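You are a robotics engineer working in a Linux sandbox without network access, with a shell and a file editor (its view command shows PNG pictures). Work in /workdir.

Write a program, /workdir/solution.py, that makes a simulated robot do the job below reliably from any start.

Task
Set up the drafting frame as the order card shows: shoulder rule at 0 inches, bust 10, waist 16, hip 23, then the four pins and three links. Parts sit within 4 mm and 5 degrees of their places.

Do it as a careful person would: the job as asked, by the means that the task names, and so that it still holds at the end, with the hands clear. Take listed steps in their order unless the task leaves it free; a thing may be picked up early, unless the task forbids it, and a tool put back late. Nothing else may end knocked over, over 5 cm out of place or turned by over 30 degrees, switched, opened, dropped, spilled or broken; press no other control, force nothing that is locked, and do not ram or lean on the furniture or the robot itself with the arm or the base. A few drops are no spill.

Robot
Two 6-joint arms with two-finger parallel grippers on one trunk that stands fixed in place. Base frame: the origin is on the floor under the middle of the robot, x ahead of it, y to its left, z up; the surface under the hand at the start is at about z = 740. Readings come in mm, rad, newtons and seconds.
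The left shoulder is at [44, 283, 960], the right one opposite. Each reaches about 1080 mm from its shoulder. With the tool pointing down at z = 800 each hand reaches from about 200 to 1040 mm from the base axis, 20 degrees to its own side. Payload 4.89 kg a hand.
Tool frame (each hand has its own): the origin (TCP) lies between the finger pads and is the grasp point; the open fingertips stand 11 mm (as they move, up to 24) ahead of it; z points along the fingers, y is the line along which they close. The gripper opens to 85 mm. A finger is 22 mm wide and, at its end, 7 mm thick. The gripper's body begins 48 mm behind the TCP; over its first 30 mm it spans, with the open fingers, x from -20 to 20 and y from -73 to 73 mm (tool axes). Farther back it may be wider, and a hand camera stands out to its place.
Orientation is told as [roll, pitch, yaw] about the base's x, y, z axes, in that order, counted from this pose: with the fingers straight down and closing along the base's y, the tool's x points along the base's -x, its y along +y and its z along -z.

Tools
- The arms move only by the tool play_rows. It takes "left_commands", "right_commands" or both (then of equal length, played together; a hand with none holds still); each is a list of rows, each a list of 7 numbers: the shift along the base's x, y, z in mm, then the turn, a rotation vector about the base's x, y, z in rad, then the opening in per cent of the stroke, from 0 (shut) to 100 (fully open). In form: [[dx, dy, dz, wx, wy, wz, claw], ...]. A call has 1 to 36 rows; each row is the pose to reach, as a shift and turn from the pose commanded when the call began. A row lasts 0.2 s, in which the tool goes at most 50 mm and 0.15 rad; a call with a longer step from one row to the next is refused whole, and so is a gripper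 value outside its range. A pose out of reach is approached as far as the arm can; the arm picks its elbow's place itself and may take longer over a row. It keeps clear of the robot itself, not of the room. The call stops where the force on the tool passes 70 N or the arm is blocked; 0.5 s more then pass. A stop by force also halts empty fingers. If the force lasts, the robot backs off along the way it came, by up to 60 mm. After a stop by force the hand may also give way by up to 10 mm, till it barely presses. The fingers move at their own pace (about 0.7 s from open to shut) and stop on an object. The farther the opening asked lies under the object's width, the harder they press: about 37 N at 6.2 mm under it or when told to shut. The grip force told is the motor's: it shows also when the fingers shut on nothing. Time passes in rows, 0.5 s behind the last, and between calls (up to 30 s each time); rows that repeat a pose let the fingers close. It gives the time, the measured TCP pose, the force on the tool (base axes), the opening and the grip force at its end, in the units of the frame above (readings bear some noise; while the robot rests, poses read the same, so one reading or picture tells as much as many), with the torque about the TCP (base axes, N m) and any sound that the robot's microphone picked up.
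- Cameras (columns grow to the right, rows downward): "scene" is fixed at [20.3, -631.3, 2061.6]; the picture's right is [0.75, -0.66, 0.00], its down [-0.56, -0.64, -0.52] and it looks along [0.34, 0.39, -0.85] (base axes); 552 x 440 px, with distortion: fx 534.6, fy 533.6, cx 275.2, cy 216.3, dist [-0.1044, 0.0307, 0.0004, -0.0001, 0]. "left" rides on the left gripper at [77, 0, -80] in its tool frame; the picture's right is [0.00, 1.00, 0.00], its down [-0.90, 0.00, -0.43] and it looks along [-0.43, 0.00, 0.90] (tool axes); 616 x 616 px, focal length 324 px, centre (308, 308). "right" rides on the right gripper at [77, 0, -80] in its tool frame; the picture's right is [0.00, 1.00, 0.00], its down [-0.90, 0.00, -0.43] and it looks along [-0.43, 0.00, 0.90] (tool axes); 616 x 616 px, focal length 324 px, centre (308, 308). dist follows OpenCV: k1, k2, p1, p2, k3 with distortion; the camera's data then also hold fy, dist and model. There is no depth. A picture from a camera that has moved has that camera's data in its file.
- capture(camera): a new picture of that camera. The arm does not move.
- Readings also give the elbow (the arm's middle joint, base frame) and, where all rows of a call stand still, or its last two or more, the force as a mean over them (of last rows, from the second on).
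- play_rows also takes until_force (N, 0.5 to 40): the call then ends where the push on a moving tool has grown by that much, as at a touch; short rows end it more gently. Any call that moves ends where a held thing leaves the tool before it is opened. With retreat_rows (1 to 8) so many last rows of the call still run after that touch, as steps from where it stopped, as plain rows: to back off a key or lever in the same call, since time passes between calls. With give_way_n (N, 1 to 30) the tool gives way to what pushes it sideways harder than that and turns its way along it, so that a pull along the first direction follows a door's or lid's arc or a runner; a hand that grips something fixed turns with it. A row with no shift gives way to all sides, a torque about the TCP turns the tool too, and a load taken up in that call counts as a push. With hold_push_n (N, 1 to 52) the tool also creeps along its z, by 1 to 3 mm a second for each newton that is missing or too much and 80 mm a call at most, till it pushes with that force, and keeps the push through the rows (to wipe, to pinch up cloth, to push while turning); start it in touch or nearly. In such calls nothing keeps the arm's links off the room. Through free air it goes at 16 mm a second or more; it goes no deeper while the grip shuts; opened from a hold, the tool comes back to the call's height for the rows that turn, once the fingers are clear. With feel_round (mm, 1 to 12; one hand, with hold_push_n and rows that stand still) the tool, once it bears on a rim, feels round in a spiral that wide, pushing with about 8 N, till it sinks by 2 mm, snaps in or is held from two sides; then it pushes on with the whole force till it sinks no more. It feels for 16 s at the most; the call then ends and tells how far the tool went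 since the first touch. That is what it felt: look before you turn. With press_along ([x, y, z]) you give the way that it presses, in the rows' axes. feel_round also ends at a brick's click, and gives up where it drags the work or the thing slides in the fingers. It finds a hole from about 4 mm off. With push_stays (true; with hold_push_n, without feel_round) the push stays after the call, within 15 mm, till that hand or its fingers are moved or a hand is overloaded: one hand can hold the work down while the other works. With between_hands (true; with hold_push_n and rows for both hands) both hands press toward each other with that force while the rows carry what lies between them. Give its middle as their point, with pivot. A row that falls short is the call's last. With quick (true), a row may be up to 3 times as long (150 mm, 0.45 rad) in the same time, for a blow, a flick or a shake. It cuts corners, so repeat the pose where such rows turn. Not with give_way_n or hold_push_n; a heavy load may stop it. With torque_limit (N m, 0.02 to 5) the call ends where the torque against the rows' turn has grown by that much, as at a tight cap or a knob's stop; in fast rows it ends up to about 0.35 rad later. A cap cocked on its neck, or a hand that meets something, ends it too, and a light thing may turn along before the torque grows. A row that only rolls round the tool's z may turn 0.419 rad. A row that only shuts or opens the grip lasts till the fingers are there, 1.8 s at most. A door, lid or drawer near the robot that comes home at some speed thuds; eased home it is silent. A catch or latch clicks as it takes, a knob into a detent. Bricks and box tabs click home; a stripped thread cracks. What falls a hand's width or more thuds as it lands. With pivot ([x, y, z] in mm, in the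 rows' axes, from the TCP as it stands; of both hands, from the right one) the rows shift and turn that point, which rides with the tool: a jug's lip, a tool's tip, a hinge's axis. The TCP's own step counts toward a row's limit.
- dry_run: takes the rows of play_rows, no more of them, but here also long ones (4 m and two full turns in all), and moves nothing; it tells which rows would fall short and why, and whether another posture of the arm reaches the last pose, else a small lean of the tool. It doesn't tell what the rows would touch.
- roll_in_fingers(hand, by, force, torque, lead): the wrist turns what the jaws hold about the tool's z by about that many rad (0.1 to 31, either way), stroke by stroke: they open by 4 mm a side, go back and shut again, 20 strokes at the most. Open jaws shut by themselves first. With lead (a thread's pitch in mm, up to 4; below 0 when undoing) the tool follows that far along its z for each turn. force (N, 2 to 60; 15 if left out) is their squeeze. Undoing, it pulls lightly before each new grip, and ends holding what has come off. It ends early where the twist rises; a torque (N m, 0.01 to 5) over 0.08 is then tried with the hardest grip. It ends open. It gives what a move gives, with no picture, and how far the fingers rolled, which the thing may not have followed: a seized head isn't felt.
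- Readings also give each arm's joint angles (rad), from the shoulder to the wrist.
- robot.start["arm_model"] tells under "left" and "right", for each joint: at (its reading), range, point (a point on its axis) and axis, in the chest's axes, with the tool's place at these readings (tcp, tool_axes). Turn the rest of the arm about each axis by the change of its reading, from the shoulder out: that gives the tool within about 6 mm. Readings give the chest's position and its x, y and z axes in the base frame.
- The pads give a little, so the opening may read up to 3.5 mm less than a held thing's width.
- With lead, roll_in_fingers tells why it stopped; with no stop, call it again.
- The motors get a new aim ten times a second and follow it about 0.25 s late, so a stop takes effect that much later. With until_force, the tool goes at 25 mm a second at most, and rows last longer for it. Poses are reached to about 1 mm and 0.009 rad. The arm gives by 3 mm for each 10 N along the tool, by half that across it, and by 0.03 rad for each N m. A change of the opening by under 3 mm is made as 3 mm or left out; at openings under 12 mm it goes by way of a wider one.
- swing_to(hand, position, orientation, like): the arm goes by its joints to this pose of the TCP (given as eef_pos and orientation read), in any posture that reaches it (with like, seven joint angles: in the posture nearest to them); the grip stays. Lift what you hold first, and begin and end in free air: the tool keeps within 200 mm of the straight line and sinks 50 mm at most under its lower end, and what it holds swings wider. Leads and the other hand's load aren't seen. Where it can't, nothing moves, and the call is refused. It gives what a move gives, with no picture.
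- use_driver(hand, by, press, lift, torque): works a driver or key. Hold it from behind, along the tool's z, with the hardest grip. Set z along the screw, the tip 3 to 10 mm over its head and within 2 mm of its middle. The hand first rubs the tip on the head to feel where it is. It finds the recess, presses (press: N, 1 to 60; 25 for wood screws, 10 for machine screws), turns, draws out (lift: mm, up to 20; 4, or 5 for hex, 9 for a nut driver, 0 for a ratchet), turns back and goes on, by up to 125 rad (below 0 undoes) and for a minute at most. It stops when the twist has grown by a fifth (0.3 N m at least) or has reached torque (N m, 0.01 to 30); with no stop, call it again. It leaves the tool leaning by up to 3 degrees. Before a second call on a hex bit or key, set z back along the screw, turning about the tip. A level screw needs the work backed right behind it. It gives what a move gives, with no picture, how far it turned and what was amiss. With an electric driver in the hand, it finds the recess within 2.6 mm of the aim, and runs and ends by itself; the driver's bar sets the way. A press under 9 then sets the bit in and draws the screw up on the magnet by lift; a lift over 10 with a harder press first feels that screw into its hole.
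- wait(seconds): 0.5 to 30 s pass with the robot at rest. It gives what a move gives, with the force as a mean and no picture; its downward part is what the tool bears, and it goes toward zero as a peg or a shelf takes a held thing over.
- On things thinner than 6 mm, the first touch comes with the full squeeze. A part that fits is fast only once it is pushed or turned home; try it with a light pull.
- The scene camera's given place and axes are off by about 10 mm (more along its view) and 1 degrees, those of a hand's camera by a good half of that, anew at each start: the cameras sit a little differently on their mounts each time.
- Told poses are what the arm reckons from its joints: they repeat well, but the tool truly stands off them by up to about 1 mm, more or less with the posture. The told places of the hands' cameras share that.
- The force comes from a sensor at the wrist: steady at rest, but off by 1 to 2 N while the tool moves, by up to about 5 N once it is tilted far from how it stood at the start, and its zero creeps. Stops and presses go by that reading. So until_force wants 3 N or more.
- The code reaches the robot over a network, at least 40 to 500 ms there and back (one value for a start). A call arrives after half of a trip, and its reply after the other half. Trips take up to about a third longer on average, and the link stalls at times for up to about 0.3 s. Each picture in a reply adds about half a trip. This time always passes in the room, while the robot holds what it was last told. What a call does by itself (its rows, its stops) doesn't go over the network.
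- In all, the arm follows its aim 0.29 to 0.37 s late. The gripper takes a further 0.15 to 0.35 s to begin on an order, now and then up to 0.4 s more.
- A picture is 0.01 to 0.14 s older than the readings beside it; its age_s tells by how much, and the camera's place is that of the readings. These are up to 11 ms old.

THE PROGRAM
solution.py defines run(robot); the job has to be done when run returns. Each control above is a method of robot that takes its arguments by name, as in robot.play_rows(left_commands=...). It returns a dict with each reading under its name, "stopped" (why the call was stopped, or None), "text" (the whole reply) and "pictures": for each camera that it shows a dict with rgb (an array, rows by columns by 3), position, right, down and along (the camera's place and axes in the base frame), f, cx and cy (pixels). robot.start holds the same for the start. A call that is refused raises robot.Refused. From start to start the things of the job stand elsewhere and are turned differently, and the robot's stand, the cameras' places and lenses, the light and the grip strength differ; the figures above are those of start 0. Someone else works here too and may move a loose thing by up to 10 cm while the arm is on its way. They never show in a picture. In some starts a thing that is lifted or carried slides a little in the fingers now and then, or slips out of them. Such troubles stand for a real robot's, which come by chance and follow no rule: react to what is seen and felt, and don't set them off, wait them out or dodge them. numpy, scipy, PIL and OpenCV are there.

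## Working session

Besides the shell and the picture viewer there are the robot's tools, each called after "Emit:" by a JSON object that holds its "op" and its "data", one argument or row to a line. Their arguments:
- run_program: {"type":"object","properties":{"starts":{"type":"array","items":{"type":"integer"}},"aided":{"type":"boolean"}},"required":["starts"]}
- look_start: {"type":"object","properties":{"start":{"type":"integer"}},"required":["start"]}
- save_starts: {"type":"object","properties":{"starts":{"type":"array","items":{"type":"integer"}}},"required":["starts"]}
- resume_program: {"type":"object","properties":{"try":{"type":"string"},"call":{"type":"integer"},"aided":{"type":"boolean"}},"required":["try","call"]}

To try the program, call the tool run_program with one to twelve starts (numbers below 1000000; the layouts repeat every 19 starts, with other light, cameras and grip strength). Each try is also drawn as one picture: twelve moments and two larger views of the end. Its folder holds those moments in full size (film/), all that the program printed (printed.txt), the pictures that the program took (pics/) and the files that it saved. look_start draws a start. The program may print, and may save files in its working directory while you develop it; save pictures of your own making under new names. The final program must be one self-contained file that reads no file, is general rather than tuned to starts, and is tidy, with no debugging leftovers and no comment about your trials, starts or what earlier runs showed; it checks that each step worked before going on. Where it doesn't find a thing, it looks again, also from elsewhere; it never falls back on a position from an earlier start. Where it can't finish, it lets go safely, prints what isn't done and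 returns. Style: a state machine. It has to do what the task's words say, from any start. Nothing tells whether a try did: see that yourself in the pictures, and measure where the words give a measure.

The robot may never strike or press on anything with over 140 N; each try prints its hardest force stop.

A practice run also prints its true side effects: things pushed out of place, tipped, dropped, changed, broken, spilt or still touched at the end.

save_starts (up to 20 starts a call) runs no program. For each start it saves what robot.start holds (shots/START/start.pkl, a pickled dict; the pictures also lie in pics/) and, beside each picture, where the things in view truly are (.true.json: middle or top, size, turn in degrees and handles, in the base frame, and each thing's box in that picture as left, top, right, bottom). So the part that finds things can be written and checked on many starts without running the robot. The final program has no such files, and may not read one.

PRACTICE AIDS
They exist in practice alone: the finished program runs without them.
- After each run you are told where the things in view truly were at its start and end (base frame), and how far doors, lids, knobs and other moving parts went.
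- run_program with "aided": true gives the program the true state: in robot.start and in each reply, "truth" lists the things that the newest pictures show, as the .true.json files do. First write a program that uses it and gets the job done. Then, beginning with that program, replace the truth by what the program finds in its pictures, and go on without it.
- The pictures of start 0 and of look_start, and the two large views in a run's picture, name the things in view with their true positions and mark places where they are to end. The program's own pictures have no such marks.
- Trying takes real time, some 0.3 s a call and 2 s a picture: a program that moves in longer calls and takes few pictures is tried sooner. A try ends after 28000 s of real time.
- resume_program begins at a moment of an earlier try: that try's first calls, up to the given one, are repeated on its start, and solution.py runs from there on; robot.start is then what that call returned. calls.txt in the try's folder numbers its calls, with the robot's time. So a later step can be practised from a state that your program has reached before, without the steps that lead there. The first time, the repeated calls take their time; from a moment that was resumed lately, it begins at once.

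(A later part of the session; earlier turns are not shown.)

```bash
cd /workdir && ls && wc -l src/* && cat src/a_geometry.py && cat build.py && cat dev.py && cat log.sh
```

```text
all_truth.txt
base.py
build.py
core.py
dev.py
log.sh
m1.py
m2.py
m3.py
m4.py
m5.py
m6.py
m7.py
mont.py
off.py
pics
proto.py
runs
shots
show.py
solution.py
src
start0
t1.py
t2.py
t3.py
t4.py
t5.py
t6.py
tmp
  214 src/a_geometry.py
  546 src/b_vision.py
  164 src/c_arm.py
  248 src/d_bench.py
  217 src/e_plan.py
  405 src/f_job.py
 1794 total
"""Set up the drafting frame: four rules on their studs, four pins, three links.

Lengths are in mm and angles in rad.  A pose is a 4 x 4 matrix in the base frame.
The board's own x runs along the rules, away from the robot; its y runs to the left.
"""
import functools
import itertools
from collections import namedtuple
from enum import Enum, auto

import cv2
import numpy as np
from scipy.optimize import least_squares
from scipy.spatial.transform import Rotation

INCH = 25.4
DEGREE = np.pi / 180

# The order card: each rule's inch mark on the board and the hole that takes its pin,
# then the links with the rules that they join and the layer in which they lie.
RULE_ORDER = (("shoulder", 0, 7), ("bust", 10, 9), ("waist", 16, 7), ("hip", 23, 10))
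LINK_ORDER = (("long", "shoulder", "bust", 0), ("medium", "waist", "hip", 0),
              ("short", "bust", "waist", 1))

NOMINAL_TABLE = 740.0
BOARD_SIZE = (355.0, 665.0, 14.0)
CLOTH_X, CLOTH_Y = (-95.4, 174.5), (-325.5, 314.6)
SCALE_X, SCALE_Y = (-175.5, -157.4), (-304.8, 304.8)
STUD_X, STUD_HEIGHT = (-146.4, -108.3), 15.0
RULE_SIZE = (327.0, 32.0, 10.0)
RULE_STUD_HOLES = (-153.8, -115.7)
RULE_PIN_HOLES = {n: -103.0 + n * INCH for n in range(5, 11)}
HOLE_RADIUS = 3.2
LINK_WIDTH, LINK_HEIGHT, LINK_OVERHANG = 20.0, 9.0, 14.0
PIN_SHORT, PIN_COLLAR, PIN_LONG, PIN_RADIUS = 14.5, 5.5, 28.5, 8.0
RULE_TRAY_SIZE, LINK_TRAY_SIZE = (350.0, 230.0, 12.0), (310.0, 190.0, 16.0)
CARD_FOOT, CARD_LEAN, CARD_HALF_WIDTH = (195.0, 0.0, -14.0), 25 * DEGREE, 270.0
LINK_TRAY_HOLES = [(x, -68.0) for x in (-120.0, -60.0, 0.0, 60.0)]


# ------------------------------------------------------------------ poses

def shift(x=0.0, y=0.0, z=0.0):
    pose = np.eye(4)
    pose[:3, 3] = x, y, z
    return pose


def twist(step):
    """The pose made of a shift and a rotation vector."""
    pose = shift(*step[:3])
    pose[:3, :3] = cv2.Rodrigues(np.array(step[3:], float))[0]
    return pose


def spin(axis, angle):
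    return twist([0, 0, 0] + [angle * (axis == name) for name in "xyz"])


def inverse(pose):
    back = np.eye(4)
    back[:3, :3] = pose[:3, :3].T
    back[:3, 3] = -pose[:3, 3] @ pose[:3, :3]
    return back


def moved(pose, points):
    return np.asarray(points, float) @ pose[:3, :3].T + pose[:3, 3]


def place_of(pose):
    return pose[:3, 3].copy()


def placed_at(pose, point):
    """The same orientation at another place."""
    pose = pose.copy()
    pose[:3, 3] = point
    return pose


def raised(pose, height):
    return shift(z=height) @ pose


def turn_between(first, second):
    return Rotation.from_matrix(second[:3, :3] @ first[:3, :3].T).as_rotvec()


def blend(first, second, share):
    turn = twist([0, 0, 0, *(share * turn_between(first, second))])
    return placed_at(turn @ first, (1 - share) * place_of(first) + share * place_of(second))


def heading(pose):
    return np.arctan2(pose[1, 0], pose[0, 0])


def levelled(pose):
    return shift(*place_of(pose)) @ spin("z", heading(pose))


def wrapped(angle):
    return (angle + np.pi) % (2 * np.pi) - np.pi


def unit(vectors):
    return vectors / np.maximum(np.linalg.norm(vectors, axis=-1, keepdims=True), 1e-9)


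def distance(first, second):
    return float(np.linalg.norm(place_of(first) - place_of(second)))


def ramp(value, zero, one):
    return np.clip((value - zero) / (one - zero), 0, 1)


def station_y(inches):
    return (11.5 - inches) * INCH


Box = namedtuple("Box", "pose half")


def depth_outside(boxes, points, wider=0.0):
    """How far each point lies outside the nearest box (below 0 inside one)."""
    least = np.full(len(points), 1e3)
    for box in boxes:
        local = (points - box.pose[:3, 3]) @ box.pose[:3, :3]
        grown = box.half + wider * (np.abs(box.pose[2, :3]) < 0.7)
        least = np.minimum(least, (np.abs(local) - grown).max(axis=1))
    return least


def hidden_by(boxes, eye, points):
    """Which points cannot be seen from the eye because a box is in between."""
    ends = points - 1.5 * unit(points - eye)
    hidden = np.zeros(len(points), bool)
    for box in boxes:
        back = inverse(box.pose)
        start = moved(back, eye)
        way = moved(back, ends) - start
        way[np.abs(way) < 1e-9] = 1e-9
        low, high = (-box.half - start) / way, (box.half - start) / way
        enter, leave = np.minimum(low, high).max(axis=1), np.maximum(low, high).min(axis=1)
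        hidden |= (enter < leave) & (enter < 1) & (leave > 0)
    return hidden


# ------------------------------------------------------------------ the hand

DOWN = np.diag([-1.0, 1.0, -1.0, 1.0])
CAMERA_MOUNT = shift(76.8, 0, -80.5) @ spin("y", -25.5 * DEGREE) @ spin("z", np.pi / 2)
FULL_GAP = 85.0
PAD_HALF = 11.0


def pointing_down(yaw=0.0, lean=0.0):
    """A tool orientation; with a lean above 0 the fingers point away from the camera."""
    return spin("z", yaw) @ spin("y", -lean) @ DOWN


def fingertip(gap):
    """How far the fingertips stand ahead of the TCP."""
    return float(np.interp(gap, (0, 16, 32, 51, 68, 85), (23.7, 24.0, 23.3, 21.0, 17.0, 10.8)))


def frustum(front, back):
    """The corners of a solid between two rectangles, each (x from, x to, y from, y to, z)."""
    return np.array([[[(x, y, face[4]) for y in face[2:4]] for x in face[:2]]
                     for face in (front, back)], float)


def hand_solids(gap):
    """The hand as convex solids in the tool frame, each with the room that it should keep."""
    tip, pad = fingertip(gap), gap / 2
    elbow_y, elbow_z = np.interp(gap, (0, 32, 85), (61, 67, 68)), np.interp(gap, (0, 32, 85), (-62, -72, -90))
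    finger = [
        (frustum((-11, 11, pad, pad + 7, tip), (-11, 11, pad, pad + 7, tip - 38)), 0.8),
        (frustum((-11, 11, pad + 7, pad + 12, tip - 6), (-11, 11, pad + 7, pad + 14, tip - 40)), 1.0),
        (frustum((-15, 15, pad + 1, pad + 20, tip - 36), (-16, 16, pad + 1, pad + 33, tip - 46)), 3.0),
        (frustum((-19, 19, pad + 1, pad + 33, tip - 46), (-19, 19, 5, elbow_y, elbow_z)), 4.0),
    ]
    body = [
        (frustum((-19, 19, -22, 22, -46), (-19, 19, -42, 42, -85)), 4.0),
        (frustum((-38, 38, -16, 16, -100), (-42, 42, -18, 18, -290)), 5.0),
        (frustum((-16, 16, -38, 38, -100), (-18, 18, -42, 42, -290)), 5.0),
        (frustum((-55, -30, -20, 20, -80), (-55, -30, -20, 20, -120)), 5.0),
        (frustum((62, 92, -18, 18, -82), (62, 100, -18, 18, -114)), 6.0),
    ]
    return finger + [(corners * (1, -1, 1), room) for corners, room in finger] + body


def surface_points(corners, spacing):
    """Points all over the faces of an eight-cornered solid."""
    points, on_face = corners, np.zeros((1, 1, 1), bool)
    for axis in range(3):
        first, last = np.take(points, [0], axis), np.take(points, [1], axis)
        count = int(np.linalg.norm(last - first, axis=-1).max() / spacing) + 2
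        share = np.linspace(0, 1, count).reshape([-1 if k == axis else 1 for k in range(4)])
        points = first + share * (last - first)
        on_face = on_face | (share[..., 0] % 1 == 0)
    return points[on_face]


@functools.lru_cache(maxsize=None)
def hand_points(gap):
    """Points on the hand in the tool frame, and the room that each should keep."""
    groups = [(surface_points(corners, 6.0 if room < 2 else 13.0), room)
              for corners, room in hand_solids(gap)]
    return (np.vstack([points for points, _ in groups]),
            np.concatenate([np.full(len(points), room) for points, room in groups]))

import sys,glob
src=''.join(open(f).read().rstrip('\n')+'\n\n' for f in sorted(glob.glob('/workdir/src/[a-y]_*.py'))).rstrip('\n')+'\n'
open('/workdir/core.py','w').write(src)
if len(sys.argv)>1:
    tail=''.join(open(f).read() for f in sys.argv[1:] if f!='final')
    open('/workdir/solution.py','w').write(src+tail)


# ======================= DEV HOOKS
import pickle, time, os, traceback
np.set_printoptions(suppress=True, linewidth=220, precision=2)
def pp(p): return 'None' if p is None else '%s r%s' % (np.round(p[:3,3],1), np.round(Rotation.from_matrix(p[:3,:3]).as_euler('xyz',degrees=True),1))
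DEV = dict(n=0, truth=None, fits=[], job=None, stop=None)
_look = Arm.look
def look(self):
    robot = self.robot
    class R:
        def capture(s, camera):
            r = robot.capture(camera=camera); DEV['truth'] = r.get('truth'); DEV['pic'] = r['pictures'][camera]; return r
    self.robot = R()
    try: v = _look(self)
    finally: self.robot = robot
    DEV['n'] += 1; v.n = DEV['n']; job = DEV['job']
    pic = {k: x for k, x in DEV['pic'].items() if k != 'rgb'}
    pic['jpg'] = cv2.imencode('.png', DEV['pic']['rgb'])[1]
    pickle.dump(dict(pic=pic, told=v.told, corr=self.correction, gap=v.gap, tool=self.pose(), truth=DEV['truth'], side=self.side, state=DEV.get('state'),
                     step=job.step and job.step.name, held=job.held, part=job.part and job.part.name, target=job.target,
                     things=[(t.name, t.pose, t.placed) for t in job.bench.things()]), open('v%03d.pkl' % v.n, 'wb'))
    print('   [view %d %s]' % (v.n, self.side))
    return v
Arm.look = look
_play = Arm.play
def play(self, poses, **o):
    r = _play(self, poses, **o)
    e = inverse(self.commanded()) @ self.pose()
    if r or o or DEV.get('state') in ('ALIGN', 'LOWER', 'GRASP', 'PRESS'):
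        print('    play n=%d %s -> %s t=%.0f tcp %s err %s %s F %s gap %.1f' % (len(poses), o or '', r, self.reading['t'], np.round(place_of(self.pose()), 1), np.round(place_of(self.pose()) - place_of(poses[-1]), 1),
              np.round(1000 * turn_between(poses[-1], self.pose())), self.force(), self.gap()))
    return r
Arm.play = play
def fs(F): return ' '.join('%s:%d/%.2f' % (n, F.seen(n), F.support(n)) for n in np.unique(F.names))
_fit = fit
def fit(shape, views, *a, **k):
    F = _fit(shape, views, *a, **k); DEV['fits'].append((shape, views, F)); return F
def truth_of(name, near):
    key = {'pin': 'width pin', 'board': 'drafting board', 'rule tray': 'rule board', 'link tray': 'link board'}.get(name, name)
    c = [t for t in DEV['truth'] or [] if key in t['name']]
    if not c or near is None: return ''
    t = min(c, key=lambda t: np.linalg.norm(np.array(t['centre']) - near[:3, 3]))
    return 'TRUE %s turn %s tilt %s' % (t['centre'], t.get('yaw'), t.get('tilt'))
def wrap(cls, name, after):
    f = getattr(cls, name)
    def g(self, *a, **k):
        DEV['fits'] = []; t = time.process_time(); r = 'EXC'
        try:
            r = f(self, *a, **k); return r
        finally:
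            try: after(self, r, time.process_time() - t, *a)
            except Exception: traceback.print_exc()
    setattr(cls, name, g)
def best(): return max((x[2] for x in DEV['fits']), key=Fit.merit)
wrap(Job, 'measure_held', lambda s, r, t, v: print('    held', r or '', pp(inverse(s.move.grip.pose) @ inverse(s.held) if 0 else s.move.grip.pose @ s.held), '| world', pp(s.arm.pose() @ s.held), '|', DEV['fits'] and fs(best()), len(DEV['fits']), truth_of(s.part.name, s.arm.pose() @ s.held)))
wrap(Job, 'site_in', lambda s, r, t, v, p: DEV['fits'] and print('    site', 'EXC' if isinstance(r, str) else pp(inverse(p) @ r), fs(best())))
wrap(Job, 'misfit', lambda s, r, t, a, b: print('    misfit', np.round(r, 2), pp(inverse(b) @ a)))
def upd(s, r, t, *a):
    print('    update %.1fs' % t)
    for x in s.things():
        if x.pose is not None and not x.placed: print('      ', x.name, pp(x.pose), x.pose[:3, 2] if x.kind == 'pin' else '', truth_of(x.name, x.pose))
wrap(Bench, 'update', upd)
wrap(Planner, 'plan', lambda s, r, t, part, *a: print('    plan %.1fs' % t, part.name, r if r is None or isinstance(r, str) else 'cost %.1f %s grip %s gap %d pick %s place %s entry %s' % (r.cost, r.arm.side, pp(r.grip.pose), r.grip.gap, pp(r.pick), pp(r.place), r.site.entry)))
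_calibrate = calibrate
def calibrate(v, s):
    r = _calibrate(v, s); print('    calib', len(v), pp(r[0]), r[1:]); return r
wrap(Bench, 'find_board', lambda s, r, t, *a: print('    board', pp(r), truth_of('board', r)))
_refit = Bench.refit
def refit(self, part, views, *a, **k):
    F = _refit(self, part, views, *a, **k)
    if DEV.get('state') in ('APPROACH', 'VERIFY', 'INSPECT'): print('    refit', part.name, pp(F.pose), fs(F), truth_of(part.name, F.pose))
    return F
Bench.refit = refit
for st in State:
    if hasattr(Job, st.name.lower()):
        def mk(st, f):
            def g(self):
                DEV['state'] = st.name
                print('%s %s t=%.0f' % (st.name, self.step.name if self.step and st is not State.CHOOSE else '', self.arm.reading['t']))
                return f(self)
            return g
        setattr(Job, st.name.lower(), mk(st, getattr(Job, st.name.lower())))
def run(robot):
    DEV['job'] = job = Job(robot)
    t = time.time()
    try: job.run()
    except Exception: print(traceback.format_exc())
    print('real', time.time() - t, 'cpu', time.process_time())
#!/bin/bash
# log.sh run from to  (compact)
f=$(ls -d runs/$1*)/printed.txt
sed -n "/$2/,/${3:-ZZZZ}/p" $f | grep -v "play n=[0-9]*  -> None" | sed 's/stopped in row \([0-9]*\) ([a-z]* hand): the force on the tool changed[^=]*t=/TOUCH\1 t=/; s/  */ /g; s/\[ /[/g; s/TRUE/T/' | cut -c1-${W:-190}
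```

```bash
cd /workdir && cat src/b_vision.py
```

```text
# ------------------------------------------------------------------ colours

def chroma(rgb):
    """Red and blue against green, as log ratios, which light and shade leave alone."""
    logs = np.log(np.asarray(rgb, np.float32) + 6)
    return logs[..., 0] - logs[..., 1], logs[..., 2] - logs[..., 1]


def is_cloth(rgb):
    red, blue = chroma(rgb)
    return ramp(red, 0.25, 0.4) * ramp(blue, -0.05, 0.05) * ramp(red - blue, 0.05, 0.2)


def is_wood(rgb):
    red, blue = chroma(rgb)
    return ramp(red - blue, 0.2, 0.35) * ramp(blue, -0.08, -0.18) * ramp(blue, -1.1, -0.85)


def is_green(rgb):
    red, blue = chroma(rgb)
    return ramp(red, -0.25, -0.45) * ramp(blue, -0.1, -0.25)


def is_blue(rgb):
    red, blue = chroma(rgb)
    return ramp(red, -0.2, -0.35) * ramp(blue, 0.1, 0.25)


def is_yellow(rgb):
    red, blue = chroma(rgb)
    return ramp(blue, -0.65, -0.95) * ramp(red, -0.15, 0.0) * ramp(red, 0.75, 0.6)


def is_glare(rgb):
    """Bright, and white or pale yellow."""
    red, blue = chroma(rgb)
    return ramp(rgb[..., 1], 170, 200) * ramp(red, 0.16, 0.11) * ramp(red - blue, -0.02, 0.0)


def is_grey(rgb):
    red, blue = chroma(rgb)
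    return ramp(np.abs(red) + np.abs(blue), 0.4, 0.25)


def is_white(image):
    """Grey and brighter than the rest of the picture's grey."""
    grey, light = is_grey(image), image.min(axis=-1)
    usual = np.median(light[(grey > 0.5) & (light >= np.median(light))], overwrite_input=True)
    return grey * ramp(light / np.nan_to_num(usual, nan=255.0), 0.5, 1.5)


def is_dark(image):
    """Grey and much darker than the picture as a whole."""
    red = image[..., 0]
    return is_grey(image) * ramp(red / max(np.percentile(red, 70), 1.0), 0.72, 0.52)


def is_tray(image):
    """Anything that is not the bare table."""
    return np.maximum(1 - is_grey(image), is_dark(image))


# An edge test takes the colours just inside and just outside an edge and tells how well they fit.

def brighter_inside(inner, outer):
    return ramp((inner.min(axis=-1) + 10) / (outer.min(axis=-1) + 10), 1.02, 1.15)


def darker_inside(inner, outer):
    return ramp((outer.max(axis=-1) + 10) / (inner.max(axis=-1) + 10), 1.05, 1.25)


def link_edge(inner, outer):
    return darker_inside(inner, outer) * (0.3 + 0.7 * is_grey(inner))


def any_edge(inner, outer):
    return np.ones(inner.shape[:-1])


def cloth_edge(inner, outer):
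    return is_wood(outer) * (1 - 0.9 * is_wood(inner))


def pin_edge(inner, outer):
    """Brass looks yellow, but nearly black in the hand's shade and white where it glares."""
    shade = ramp((outer.max(axis=-1) + 10) / (inner.max(axis=-1) + 10), 1.3, 2.2) * (inner[..., 0] > inner[..., 2])
    return np.maximum(is_yellow(inner) * (1 - 0.7 * is_yellow(outer)),
                      0.6 * np.maximum(shade, is_glare(inner) * (1 - is_glare(outer))))


def tray_edge(inner, outer):
    return is_grey(outer) * (1 - is_grey(inner))


def edge_of(colour):
    return lambda inner, outer: colour(inner) * (1 - 0.8 * colour(outer))


# ------------------------------------------------------------------ pictures

class View:
    """A picture with its camera's pose and a mask of the hand that carries the camera."""

    def __init__(self, picture, gap=None):
        self.image = cv2.GaussianBlur(picture["rgb"].astype(np.float32), (0, 0), 0.7)
        axes = np.column_stack([picture["right"], picture["down"], picture["along"]])
        self.told = shift(*picture["position"])
        self.told[:3, :3] = Rotation.from_matrix(axes).as_matrix()
        self.focal = picture["f"]
        self.centre = np.array([picture["cx"], picture["cy"]]) - 0.5
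        self.gap = gap
        self.remount(np.eye(4), margin=40)

    def remount(self, correction, margin=4):
        """Correct the told camera pose, and mask the hand with a margin in pixels."""
        self.pose = self.told @ correction
        self.eye = place_of(self.pose)
        self.tool = self.told @ inverse(CAMERA_MOUNT)
        hand = np.zeros(self.image.shape[:2], np.uint8)
        for corners, _ in hand_solids(self.gap) if self.gap is not None else ():
            pixels, depth = self.project(moved(self.tool, corners.reshape(-1, 3)))
            if depth.min() > 8:
                cv2.fillConvexPoly(hand, cv2.convexHull(pixels.round().astype(np.int32)), 1)
        self.open = 1 - cv2.dilate(hand, np.ones((2 * margin + 1,) * 2, np.uint8))
        self.open[:3] = self.open[-3:] = self.open[:, :3] = self.open[:, -3:] = 0

    def project(self, points):
        """The pixels of points, and their depths."""
        local = (points - self.eye) @ self.pose[:3, :3]
        depth = local[..., 2]
        pixels = local[..., :2] / np.maximum(depth, 1.0)[..., None] * self.focal + self.centre
        return np.clip(pixels, -2e4, 2e4), depth

    def on_level(self, pixels, height, pose=None):
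        """Where the rays through pixels meet a level plane."""
        pose = self.pose if pose is None else pose
        flat = (np.asarray(pixels, float) - self.centre) / self.focal
        rays = np.concatenate([flat, np.ones_like(flat[..., :1])], axis=-1) @ pose[:3, :3].T
        return pose[:3, 3] + rays * ((height - pose[2, 3]) / rays[..., 2])[..., None]

    def sees(self, points):
        pixels, depth = self.project(points)
        return (depth > 10) & (sampled(self.open, pixels[None], cv2.INTER_NEAREST)[0] > 0)


def sampled(image, pixels, how=cv2.INTER_LINEAR):
    return cv2.remap(image, pixels.astype(np.float32), None, how)


class Chart:
    """A level rectangle of the table, on which pictures are laid flat; rows run along x."""

    def __init__(self, centre, half, step):
        self.step = step
        self.corner = np.asarray(centre, float) - (half[0], half[1], 0)
        rows, columns = np.meshgrid(np.arange(int(2 * half[0] / step)),
                                    np.arange(int(2 * half[1] / step)), indexing="ij")
        self.points = self.point(rows, columns)

    def point(self, row, column):
        return self.corner + self.step * np.stack([row, column, 0 * row], axis=-1)

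    def lay(self, view, image):
        pixels, depth = view.project(self.points)
        seen = (sampled(view.open, pixels, cv2.INTER_NEAREST) > 0) & (depth > 10)
        return sampled(image, pixels), seen

    def merge(self, views, colour):
        """The mean of a colour test over the views, and where any of them looked."""
        total = count = 0.0
        for view in views:
            value, seen = self.lay(view, colour(view.image).astype(np.float32))
            total, count = total + value * seen, count + seen
        return (total / np.maximum(count, 1)).astype(np.float32), (count > 0).astype(np.float32)


def find_rectangles(chart, value, seen, size, angles, count=1, band=9.0, coverage=0.8):
    """Places where a rectangle of this size stands out in a chart: (score, pose), best first."""
    length, width, rim = (max(1, int(round(mm / chart.step))) for mm in (size[0], size[1], band))
    layers = np.dstack([value * seen, seen])
    side = int(np.hypot(*value.shape)) + 1
    middle = (np.array(value.shape[::-1]) - 1) / 2
    found = []
    for angle in angles:
        cos, sin = np.cos(angle), np.sin(angle)
        to_chart = np.array([[cos, sin, 0.0], [-sin, cos, 0.0]])
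        to_chart[:, 2] = middle - to_chart[:, :2] @ (side / 2, side / 2)
        turned = cv2.warpAffine(layers, to_chart, (side, side),
                                flags=cv2.INTER_LINEAR | cv2.WARP_INVERSE_MAP)

        def mean_over(rows, columns):
            sums = cv2.blur(turned, (columns, rows), borderType=cv2.BORDER_CONSTANT)
            return sums[..., 0] / np.maximum(sums[..., 1], 0.1), sums[..., 1]

        inside, covered = mean_over(length - 1, width - 1)
        flank, cap = mean_over(length, rim)[0], mean_over(rim, width)[0]
        flanks = [np.roll(flank, way * ((width + rim) // 2 + 1), axis=1) for way in (-1, 1)]
        caps = [np.roll(cap, way * ((length + rim) // 2 + 1), axis=0) for way in (-1, 1)]
        score = (inside - 0.25 * (sum(flanks) + sum(caps))) * ramp(covered, 0.1, coverage)
        for _ in range(count):
            _, best, _, (column, row) = cv2.minMaxLoc(score)
            x, y = to_chart @ (column, row, 1)
            found.append((best, shift(*chart.point(y, x)) @ spin("z", angle)))
            score[max(row - length // 2, 0):row + length // 2,
                  max(column - width // 2, 0):column + width // 2 + 1] = 0
    kept = []
    for score, pose in sorted(found, key=lambda item: -item[0]):
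        offsets = [np.abs(place_of(inverse(other) @ pose)[:2]) for _, other in kept]
        if len(kept) < count and all((offset > (size[0] / 2, 0.75 * size[1])).any() for offset in offsets):
            kept.append((score, pose))
    return kept


# ------------------------------------------------------------------ camera calibration

def cloth_matches(views, chart, half, search):
    """Pixel pairs (view, pixel, other view, pixel) that show the same spot of the cloth."""
    maps = []
    for view in views:
        image, seen = chart.lay(view, cv2.GaussianBlur(view.image, (0, 0), 0.8 * chart.step))
        cloth = cv2.morphologyEx((is_cloth(image) > 0.5).astype(np.uint8), cv2.MORPH_CLOSE,
                                 np.ones((int(32 / chart.step) | 1,) * 2, np.uint8))
        usable = cv2.erode(cloth * seen, np.ones((2 * half + 1,) * 2, np.uint8), borderValue=0)
        light = np.log(image[..., 1] + 10)
        light -= cv2.GaussianBlur(light, (0, 0), 6 / chart.step)
        maps.append((cv2.GaussianBlur(light, (0, 0), 0.8 / chart.step), usable))
    wide = half + search
    spots = itertools.product(*(range(wide, n - wide, int(26 / chart.step)) for n in chart.points.shape[:2]))
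    pairs = []
    for (row, column), (a, b) in itertools.product(spots, itertools.combinations(range(len(views)), 2)):
        if not (maps[a][1][row, column] and maps[b][1][row, column]):
            continue
        patch = maps[a][0][row - half:row + half + 1, column - half:column + half + 1]
        window = maps[b][0][row - wide:row + wide + 1, column - wide:column + wide + 1]
        match = cv2.matchTemplate(window, patch, cv2.TM_CCOEFF_NORMED)
        _, best, _, (j, i) = cv2.minMaxLoc(match)
        if best < 0.6 or not (0 < i < 2 * search and 0 < j < 2 * search):
            continue
        top = match[i - 1:i + 2, j - 1:j + 2].astype(float)
        slope = np.array([top[2, 1] - top[0, 1], top[1, 2] - top[1, 0]]) / 2
        mixed = (top[2, 2] + top[0, 0] - top[0, 2] - top[2, 0]) / 4
        curve = [[top[2, 1] + top[0, 1] - 2 * best, mixed], [mixed, top[1, 2] + top[1, 0] - 2 * best]]
        fine = np.clip(-np.linalg.lstsq(curve, slope, rcond=None)[0], -1, 1)
        other = chart.point(row + i - search + fine[0], column + j - search + fine[1])
        pairs.append((a, *views[a].project(chart.points[row, column])[0], b, *views[b].project(other)[0]))
    return np.array(pairs).reshape(-1, 6)


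def calibrate(views, spot):
    """How a hand's camera really sits, from views of the cloth around a spot.

    Returns the correction of its told pose, the cloth's height and the error left in mm.
    """
    unknowns = np.array([0, 0, 0, 0, 0, 0, spot[2]], float)

    def misfit(values, pairs):
        ends = np.zeros((2, len(pairs), 3))
        for number, view in enumerate(views):
            pose = view.told @ twist(values[:6])
            for end in (0, 1):
                own = pairs[:, 3 * end] == number
                ends[end, own] = view.on_level(pairs[own, 3 * end + 1:3 * end + 3], values[6], pose)
        return (ends[0] - ends[1])[:, :2].ravel()

    for step, half, search in ((1.5, 16, 22), (0.7, 20, 6), (0.5, 24, 3)):
        pairs = cloth_matches(views, Chart((*spot[:2], unknowns[6]), (200, 220), step), half, search)
        if len(pairs) < 40:
            return np.eye(4), spot[2], np.inf
        for scale in (6 * step, 2 * step, 0.5 * step):
            unknowns = least_squares(misfit, unknowns, loss="cauchy", f_scale=scale, args=(pairs,),
                                     x_scale=[1, 1, 1, 0.005, 0.005, 0.005, 1]).x
        for view in views:
            view.remount(twist(unknowns[:6]))
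    error = np.median(np.hypot(*misfit(unknowns, pairs).reshape(-1, 2).T))
    return twist(unknowns[:6]), unknowns[6], error


# ------------------------------------------------------------------ shapes and their outlines

Edge = namedtuple("Edge", "name points tangents outward test")
ENDS = ("near end", "far end")


def flat_edge(name, points, outward, height, test):
    """An edge in a plane of constant z, from its points and outward directions in that plane."""
    points, outward = np.asarray(points, float), np.asarray(outward, float)
    outward = np.column_stack([np.broadcast_to(outward, points.shape), np.zeros(len(points))])
    return Edge(name, np.column_stack([points, np.full(len(points), height)]),
                np.cross([0, 0, 1], outward), outward, test)


def line_edge(name, start, end, outward, height, test, spacing=3.0):
    count = max(int(np.hypot(end[0] - start[0], end[1] - start[1]) / spacing), 2)
    return flat_edge(name, np.linspace(start, end, count), outward, height, test)


def hole_edge(name, x, y, height, test, stretch=0.0):
    angles = (np.arange(14) + 0.25) * 2 * np.pi / 14
    outward = np.column_stack([np.cos(angles), np.sin(angles)])
    points = (x, y) + HOLE_RADIUS * outward + np.sign(outward) * (stretch, 0)
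    return flat_edge(name, points, outward, height, test)


class Slab:
    """A flat part, its origin in its middle, with marks such as holes on its top."""

    def __init__(self, size, colour, test, marks, corner=3.5, use_foot=True):
        self.half = np.array(size) / 2
        self.colour, self.marks, self.use_foot = colour, marks, use_foot
        x, y, z = self.half
        self.rims = []
        for way in (-1, 1):
            self.rims += [
                line_edge("side", (corner - x, way * y), (x - corner, way * y), (0, way), z, test),
                line_edge(ENDS[way > 0], (way * x, corner - y), (way * x, y - corner), (way, 0), z, test, y / 9)]

    def edges(self, view, pose):
        """The edges that the view shows: the foot of a rim where its wall faces the camera."""
        eye = moved(inverse(pose), view.eye)
        shown = list(self.marks)
        for rim in self.rims:
            facing = unit(eye - rim.points[0]) @ rim.outward[0]
            if facing < 0.02:
                shown.append(rim)
            elif self.use_foot:
                shown.append(rim._replace(points=rim.points * (1, 1, -1)))
        return shown

    def evidence(self, found):
        """How well a fit is borne out: by the sides, and by the ends and holes in view."""
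        shares = [found.support(name) for name in ("side", "hole", *ENDS) if found.seen(name) > 5]
        return (min(shares) + np.mean(shares)) / 2 if len(shares) > 1 else 0.0

    def boxes(self, pose):
        return [Box(pose, self.half)]


class BoardShape:
    """The drafting board, its origin in the middle of its top: the scale strip and the cloth."""

    def __init__(self, ticks):
        (near, far), (right, left) = SCALE_X, SCALE_Y
        self.marks = [line_edge("scale", (far, right + 2), (far, left - 2), (1, 0), 0, brighter_inside),
                      line_edge("cloth", (CLOTH_X[0], CLOTH_Y[0]), (CLOTH_X[0], CLOTH_Y[1]), (-1, 0), 0, cloth_edge)]
        for way, scale_y, cloth_y in zip((-1, 1), SCALE_Y, CLOTH_Y):
            self.marks += [
                line_edge("end", (near + 2, scale_y), (far - 2, scale_y), (0, way), 0, brighter_inside, 1.0),
                line_edge("cloth", (CLOTH_X[0], cloth_y), (CLOTH_X[1] - 15, cloth_y), (0, way), 0, cloth_edge)]
            if ticks:
                points = [(far - back, station_y(inch) + 0.7 * way)
                          for inch in range(24) for back in (0.9, 1.5, 2.1, 2.7)]
                self.marks.append(flat_edge("ticks", points, (0, way), 0, darker_inside))

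    def edges(self, view, pose):
        return self.marks

    def boxes(self, pose):
        """The board itself and its rows of studs."""
        studs = np.array([(STUD_X[1] - STUD_X[0]) / 2 + 3, station_y(0) + 3, STUD_HEIGHT / 2])
        return [Box(raised(pose, -BOARD_SIZE[2] / 2), np.array(BOARD_SIZE) / 2),
                Box(pose @ shift(np.mean(STUD_X), 0, STUD_HEIGHT / 2), studs)]


class PinShape:
    """A pin, its origin in the middle of its collar and its z along its long end."""

    half = np.array([PIN_RADIUS, PIN_RADIUS, PIN_LONG])
    colour = staticmethod(is_yellow)

    def __init__(self):
        angles = np.arange(24) * np.pi / 12
        profiles = (((-PIN_SHORT, 1.5), (2 - PIN_SHORT, 3), (-PIN_COLLAR, 3)),
                    ((-PIN_COLLAR, PIN_RADIUS), (PIN_COLLAR, PIN_RADIUS)),
                    ((PIN_COLLAR, 3), (PIN_LONG - 4.5, 3), (PIN_LONG, 1)))
        self.solids = [np.array([(radius * np.cos(a), radius * np.sin(a), z)
                                 for z, radius in profile for a in angles]) for profile in profiles]

    def hulls(self, view, pose):
        """For each of its three pieces, the corners of the outline: (points, pixels)."""
        hulls = []
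        for points in self.solids:
            pixels = view.project(moved(pose, points))[0].astype(np.float32)
            order = cv2.convexHull(pixels, returnPoints=False).ravel()
            hulls.append((points[order], pixels[order]))
        return hulls

    def edges(self, view, pose):
        hulls = self.hulls(view, pose)
        eye = moved(inverse(pose), view.eye)
        shown = []
        for name, (corners, pixels) in zip(("shaft", "collar", "shaft"), hulls):
            if len(corners) < 3 or not view.project(moved(pose, corners))[1].min() > 10:
                continue
            spans = np.roll(corners, -1, axis=0) - corners
            lengths = np.linalg.norm(np.roll(pixels, -1, axis=0) - pixels, axis=1)
            along = np.interp(np.arange(0.5, lengths.sum(), 2.0), np.r_[0, lengths.cumsum()],
                              np.arange(len(corners) + 1))
            index = np.minimum(along.astype(int), len(corners) - 1)
            points = corners[index] + spans[index] * (along - index)[:, None]
            outward = unit(np.cross(spans[index], points - eye))
            outward *= np.sign(np.sum(outward * (points - corners.mean(axis=0)), axis=1))[:, None]
            free = np.array([all(cv2.pointPolygonTest(other, (float(u), float(v)), True) < -1.5
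                                 for _, other in hulls if other is not pixels)
                             for u, v in view.project(moved(pose, points))[0]], bool)
            shown.append(Edge(name, points[free], unit(spans[index])[free], outward[free], pin_edge))
        return shown

    def evidence(self, found):
        return (found.support("collar") + found.support("shaft")) / 2

    def boxes(self, pose):
        return [Box(pose, np.array([PIN_RADIUS, PIN_RADIUS, PIN_COLLAR])),
                Box(pose @ shift(z=(PIN_LONG - PIN_SHORT) / 2), np.array([3, 3, (PIN_LONG + PIN_SHORT) / 2]))]


def rule_shape(colour):
    holes = [hole_edge("hole", x, 0, RULE_SIZE[2] / 2, darker_inside)
             for x in (*RULE_STUD_HOLES, *RULE_PIN_HOLES.values())]
    test = brighter_inside if colour is is_white else edge_of(colour)
    return Slab(RULE_SIZE, colour, test, holes, use_foot=False)


def link_shape(span):
    slots = [hole_edge("hole", way * span / 2, 0, LINK_HEIGHT / 2, any_edge, stretch=3.0) for way in (-1, 1)]
    return Slab((span + 2 * LINK_OVERHANG, LINK_WIDTH, LINK_HEIGHT), is_dark, link_edge, slots, corner=5.0)


def tray_shape(size, holes=()):
    marks = [hole_edge("hole", x, y, size[2] / 2, darker_inside) for x, y in holes]
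    return Slab(size, is_tray, tray_edge, marks)


RULE_COLOURS = {"shoulder": is_white, "bust": is_yellow, "waist": is_green, "hip": is_blue}
PIN = PinShape()
ROUGH_BOARD, BOARD = BoardShape(ticks=False), BoardShape(ticks=True)
RULE_TRAY, LINK_TRAY = tray_shape(RULE_TRAY_SIZE), tray_shape(LINK_TRAY_SIZE, LINK_TRAY_HOLES)


# ------------------------------------------------------------------ fitting shapes to pictures

Traces = namedtuple("Traces", "names points normals targets found scale")


def trace_edges(shape, pose, view, reach, blockers):
    """Look across each visible edge point, up to reach mm, for the edge in the picture."""
    edges = [edge for edge in shape.edges(view, pose) if len(edge.points)]
    if not edges:
        return None
    owner = np.concatenate([np.full(len(edge.points), n) for n, edge in enumerate(edges)])
    points = moved(pose, np.vstack([edge.points for edge in edges]))
    visible = view.sees(points) & ~hidden_by(blockers, view.eye, points)
    if visible.sum() < 4:
        return None
    owner, points = owner[visible], points[visible]
    pixels, depth = view.project(points)
    along, out = (view.project(points + 0.2 * np.vstack(ways)[visible] @ pose[:3, :3].T)[0] - pixels
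                  for ways in ([edge.tangents for edge in edges], [edge.outward for edge in edges]))
    normals = unit(along[:, ::-1] * (1, -1))
    normals *= np.where(np.sum(normals * out, axis=1) < 0, -1, 1)[:, None]
    scale = view.focal / depth
    limit = np.clip(reach * scale, 2.0, 45.0)[:, None]
    steps = np.arange(-2 * int(limit.max()) - 7, 2 * int(limit.max()) + 8) / 2
    colours = sampled(view.image, pixels[:, None] + steps[None, :, None] * normals[:, None])
    change = np.linalg.norm(colours[:, 6:-2] - colours[:, 2:-6], axis=-1)
    inner, outer, steps = colours[:, :-8], colours[:, 8:], steps[4:-4]
    fitting = np.zeros(change.shape)
    for number in np.unique(owner):
        fitting[owner == number] = edges[number].test(inner[owner == number], outer[owner == number])
    contrast = change / (np.linalg.norm(inner + outer, axis=-1) / 2 + 40)
    peak = np.zeros(change.shape, bool)
    peak[:, 1:-1] = (change[:, 1:-1] >= change[:, :-2]) & (change[:, 1:-1] > change[:, 2:])
    usable = peak & (contrast > 0.05) & (fitting > 0.1) & (np.abs(steps) <= limit)
    merit = usable * np.sqrt(contrast) * fitting * np.exp(-0.7 * (steps / limit) ** 2)
    best, each = np.clip(merit.argmax(axis=1), 1, len(steps) - 2), np.arange(len(points))
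    before, top, after = (change[each, best + k] for k in (-1, 0, 1))
    offset = steps[best] + np.clip(0.25 * (before - after) / np.minimum(before - 2 * top + after, -1e-6), -1, 1)
    names = np.array([edge.name for edge in edges])[owner]
    return Traces(names, moved(inverse(pose), points), normals, pixels + offset[:, None] * normals,
                  merit.max(axis=1) > 0, scale)


def edge_errors(traces, pose, view):
    pixels, depth = view.project(moved(pose, traces.points))
    return np.sum(traces.normals * (pixels - traces.targets), axis=1), pixels, depth


class Fit:
    """A fitted pose, with the edge points in each view that bear it out."""

    def __init__(self, pose, names, hits, view_numbers):
        self.pose, self.names, self.hits, self.view_numbers = pose, names, hits, view_numbers

    def pick(self, name, view):
        return (((self.names == name) if name else True)
                & ((self.view_numbers == view) if view is not None else np.ones(len(self.hits), bool)))

    def seen(self, name=None, view=None):
        return int(self.pick(name, view).sum())

    def support(self, name=None, view=None):
        return float(self.hits[self.pick(name, view)].sum() / max(self.seen(name, view), 1))

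    def merit(self):
        return int(self.hits.sum() - (~self.hits).sum())


def fit(shape, views, guess, spread, reach, blockers=(), pivot=None, start=None):
    """Fit a shape's edges to the views.

    spread: how far off the guess may be, along and about the axes of the pivot frame.
    reach: how far off the edges may lie at first.  start: a pose to begin from, if not the guess.
    """
    pivot = guess if pivot is None else pivot
    within = inverse(pivot) @ guess
    away = np.eye(4) if start is None else inverse(pivot) @ start @ inverse(within)
    step = np.r_[place_of(away), turn_between(np.eye(4), away)]
    stiffness = 1 / np.square(spread)
    pose = pivot @ twist(step) @ within
    reaches = [reach * 0.55 ** k for k in range(8) if reach * 0.55 ** k > 1.0] + [1.0, 1.0]
    for reach in reaches:
        traced = [(number, view, traces) for number, view in enumerate(views)
                  for traces in [trace_edges(shape, pose, view, reach, blockers)] if traces]
        for share in (1.5, 0.9, 0.6):
            normal, gradient = np.diag(stiffness), stiffness * step
            for _, view, traces in traced:
                error, pixels, depth = edge_errors(traces, pose, view)
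                cut = share * np.maximum(reach * traces.scale, 2.5)
                weight = traces.found * np.clip(1 - (error / cut) ** 2, 0, 1) ** 2
                inward = -np.sum(traces.normals * (pixels - view.centre), axis=1)
                pull = np.column_stack([view.focal * traces.normals, inward]) / depth[:, None]
                pull = pull @ view.pose[:3, :3].T @ pivot[:3, :3]
                lever = moved(inverse(pivot) @ pose, traces.points) - step[:3]
                rows = np.hstack([pull, np.cross(lever, pull)])
                normal = normal + rows.T @ (rows * weight[:, None])
                gradient = gradient + rows.T @ (weight * error)
            step = step - np.linalg.solve(normal, gradient)
            pose = pivot @ twist(step) @ within
    names, hits, numbers = [np.array([], str)], [np.array([], bool)], [np.array([], int)]
    for number, view, traces in traced:
        names.append(traces.names)
        hits.append(traces.found & (np.abs(edge_errors(traces, pose, view)[0]) < np.maximum(0.6 * traces.scale, 1.1)))
        numbers.append(np.full(len(traces.names), number))
    return Fit(pose, np.concatenate(names), np.concatenate(hits), np.concatenate(numbers))
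```

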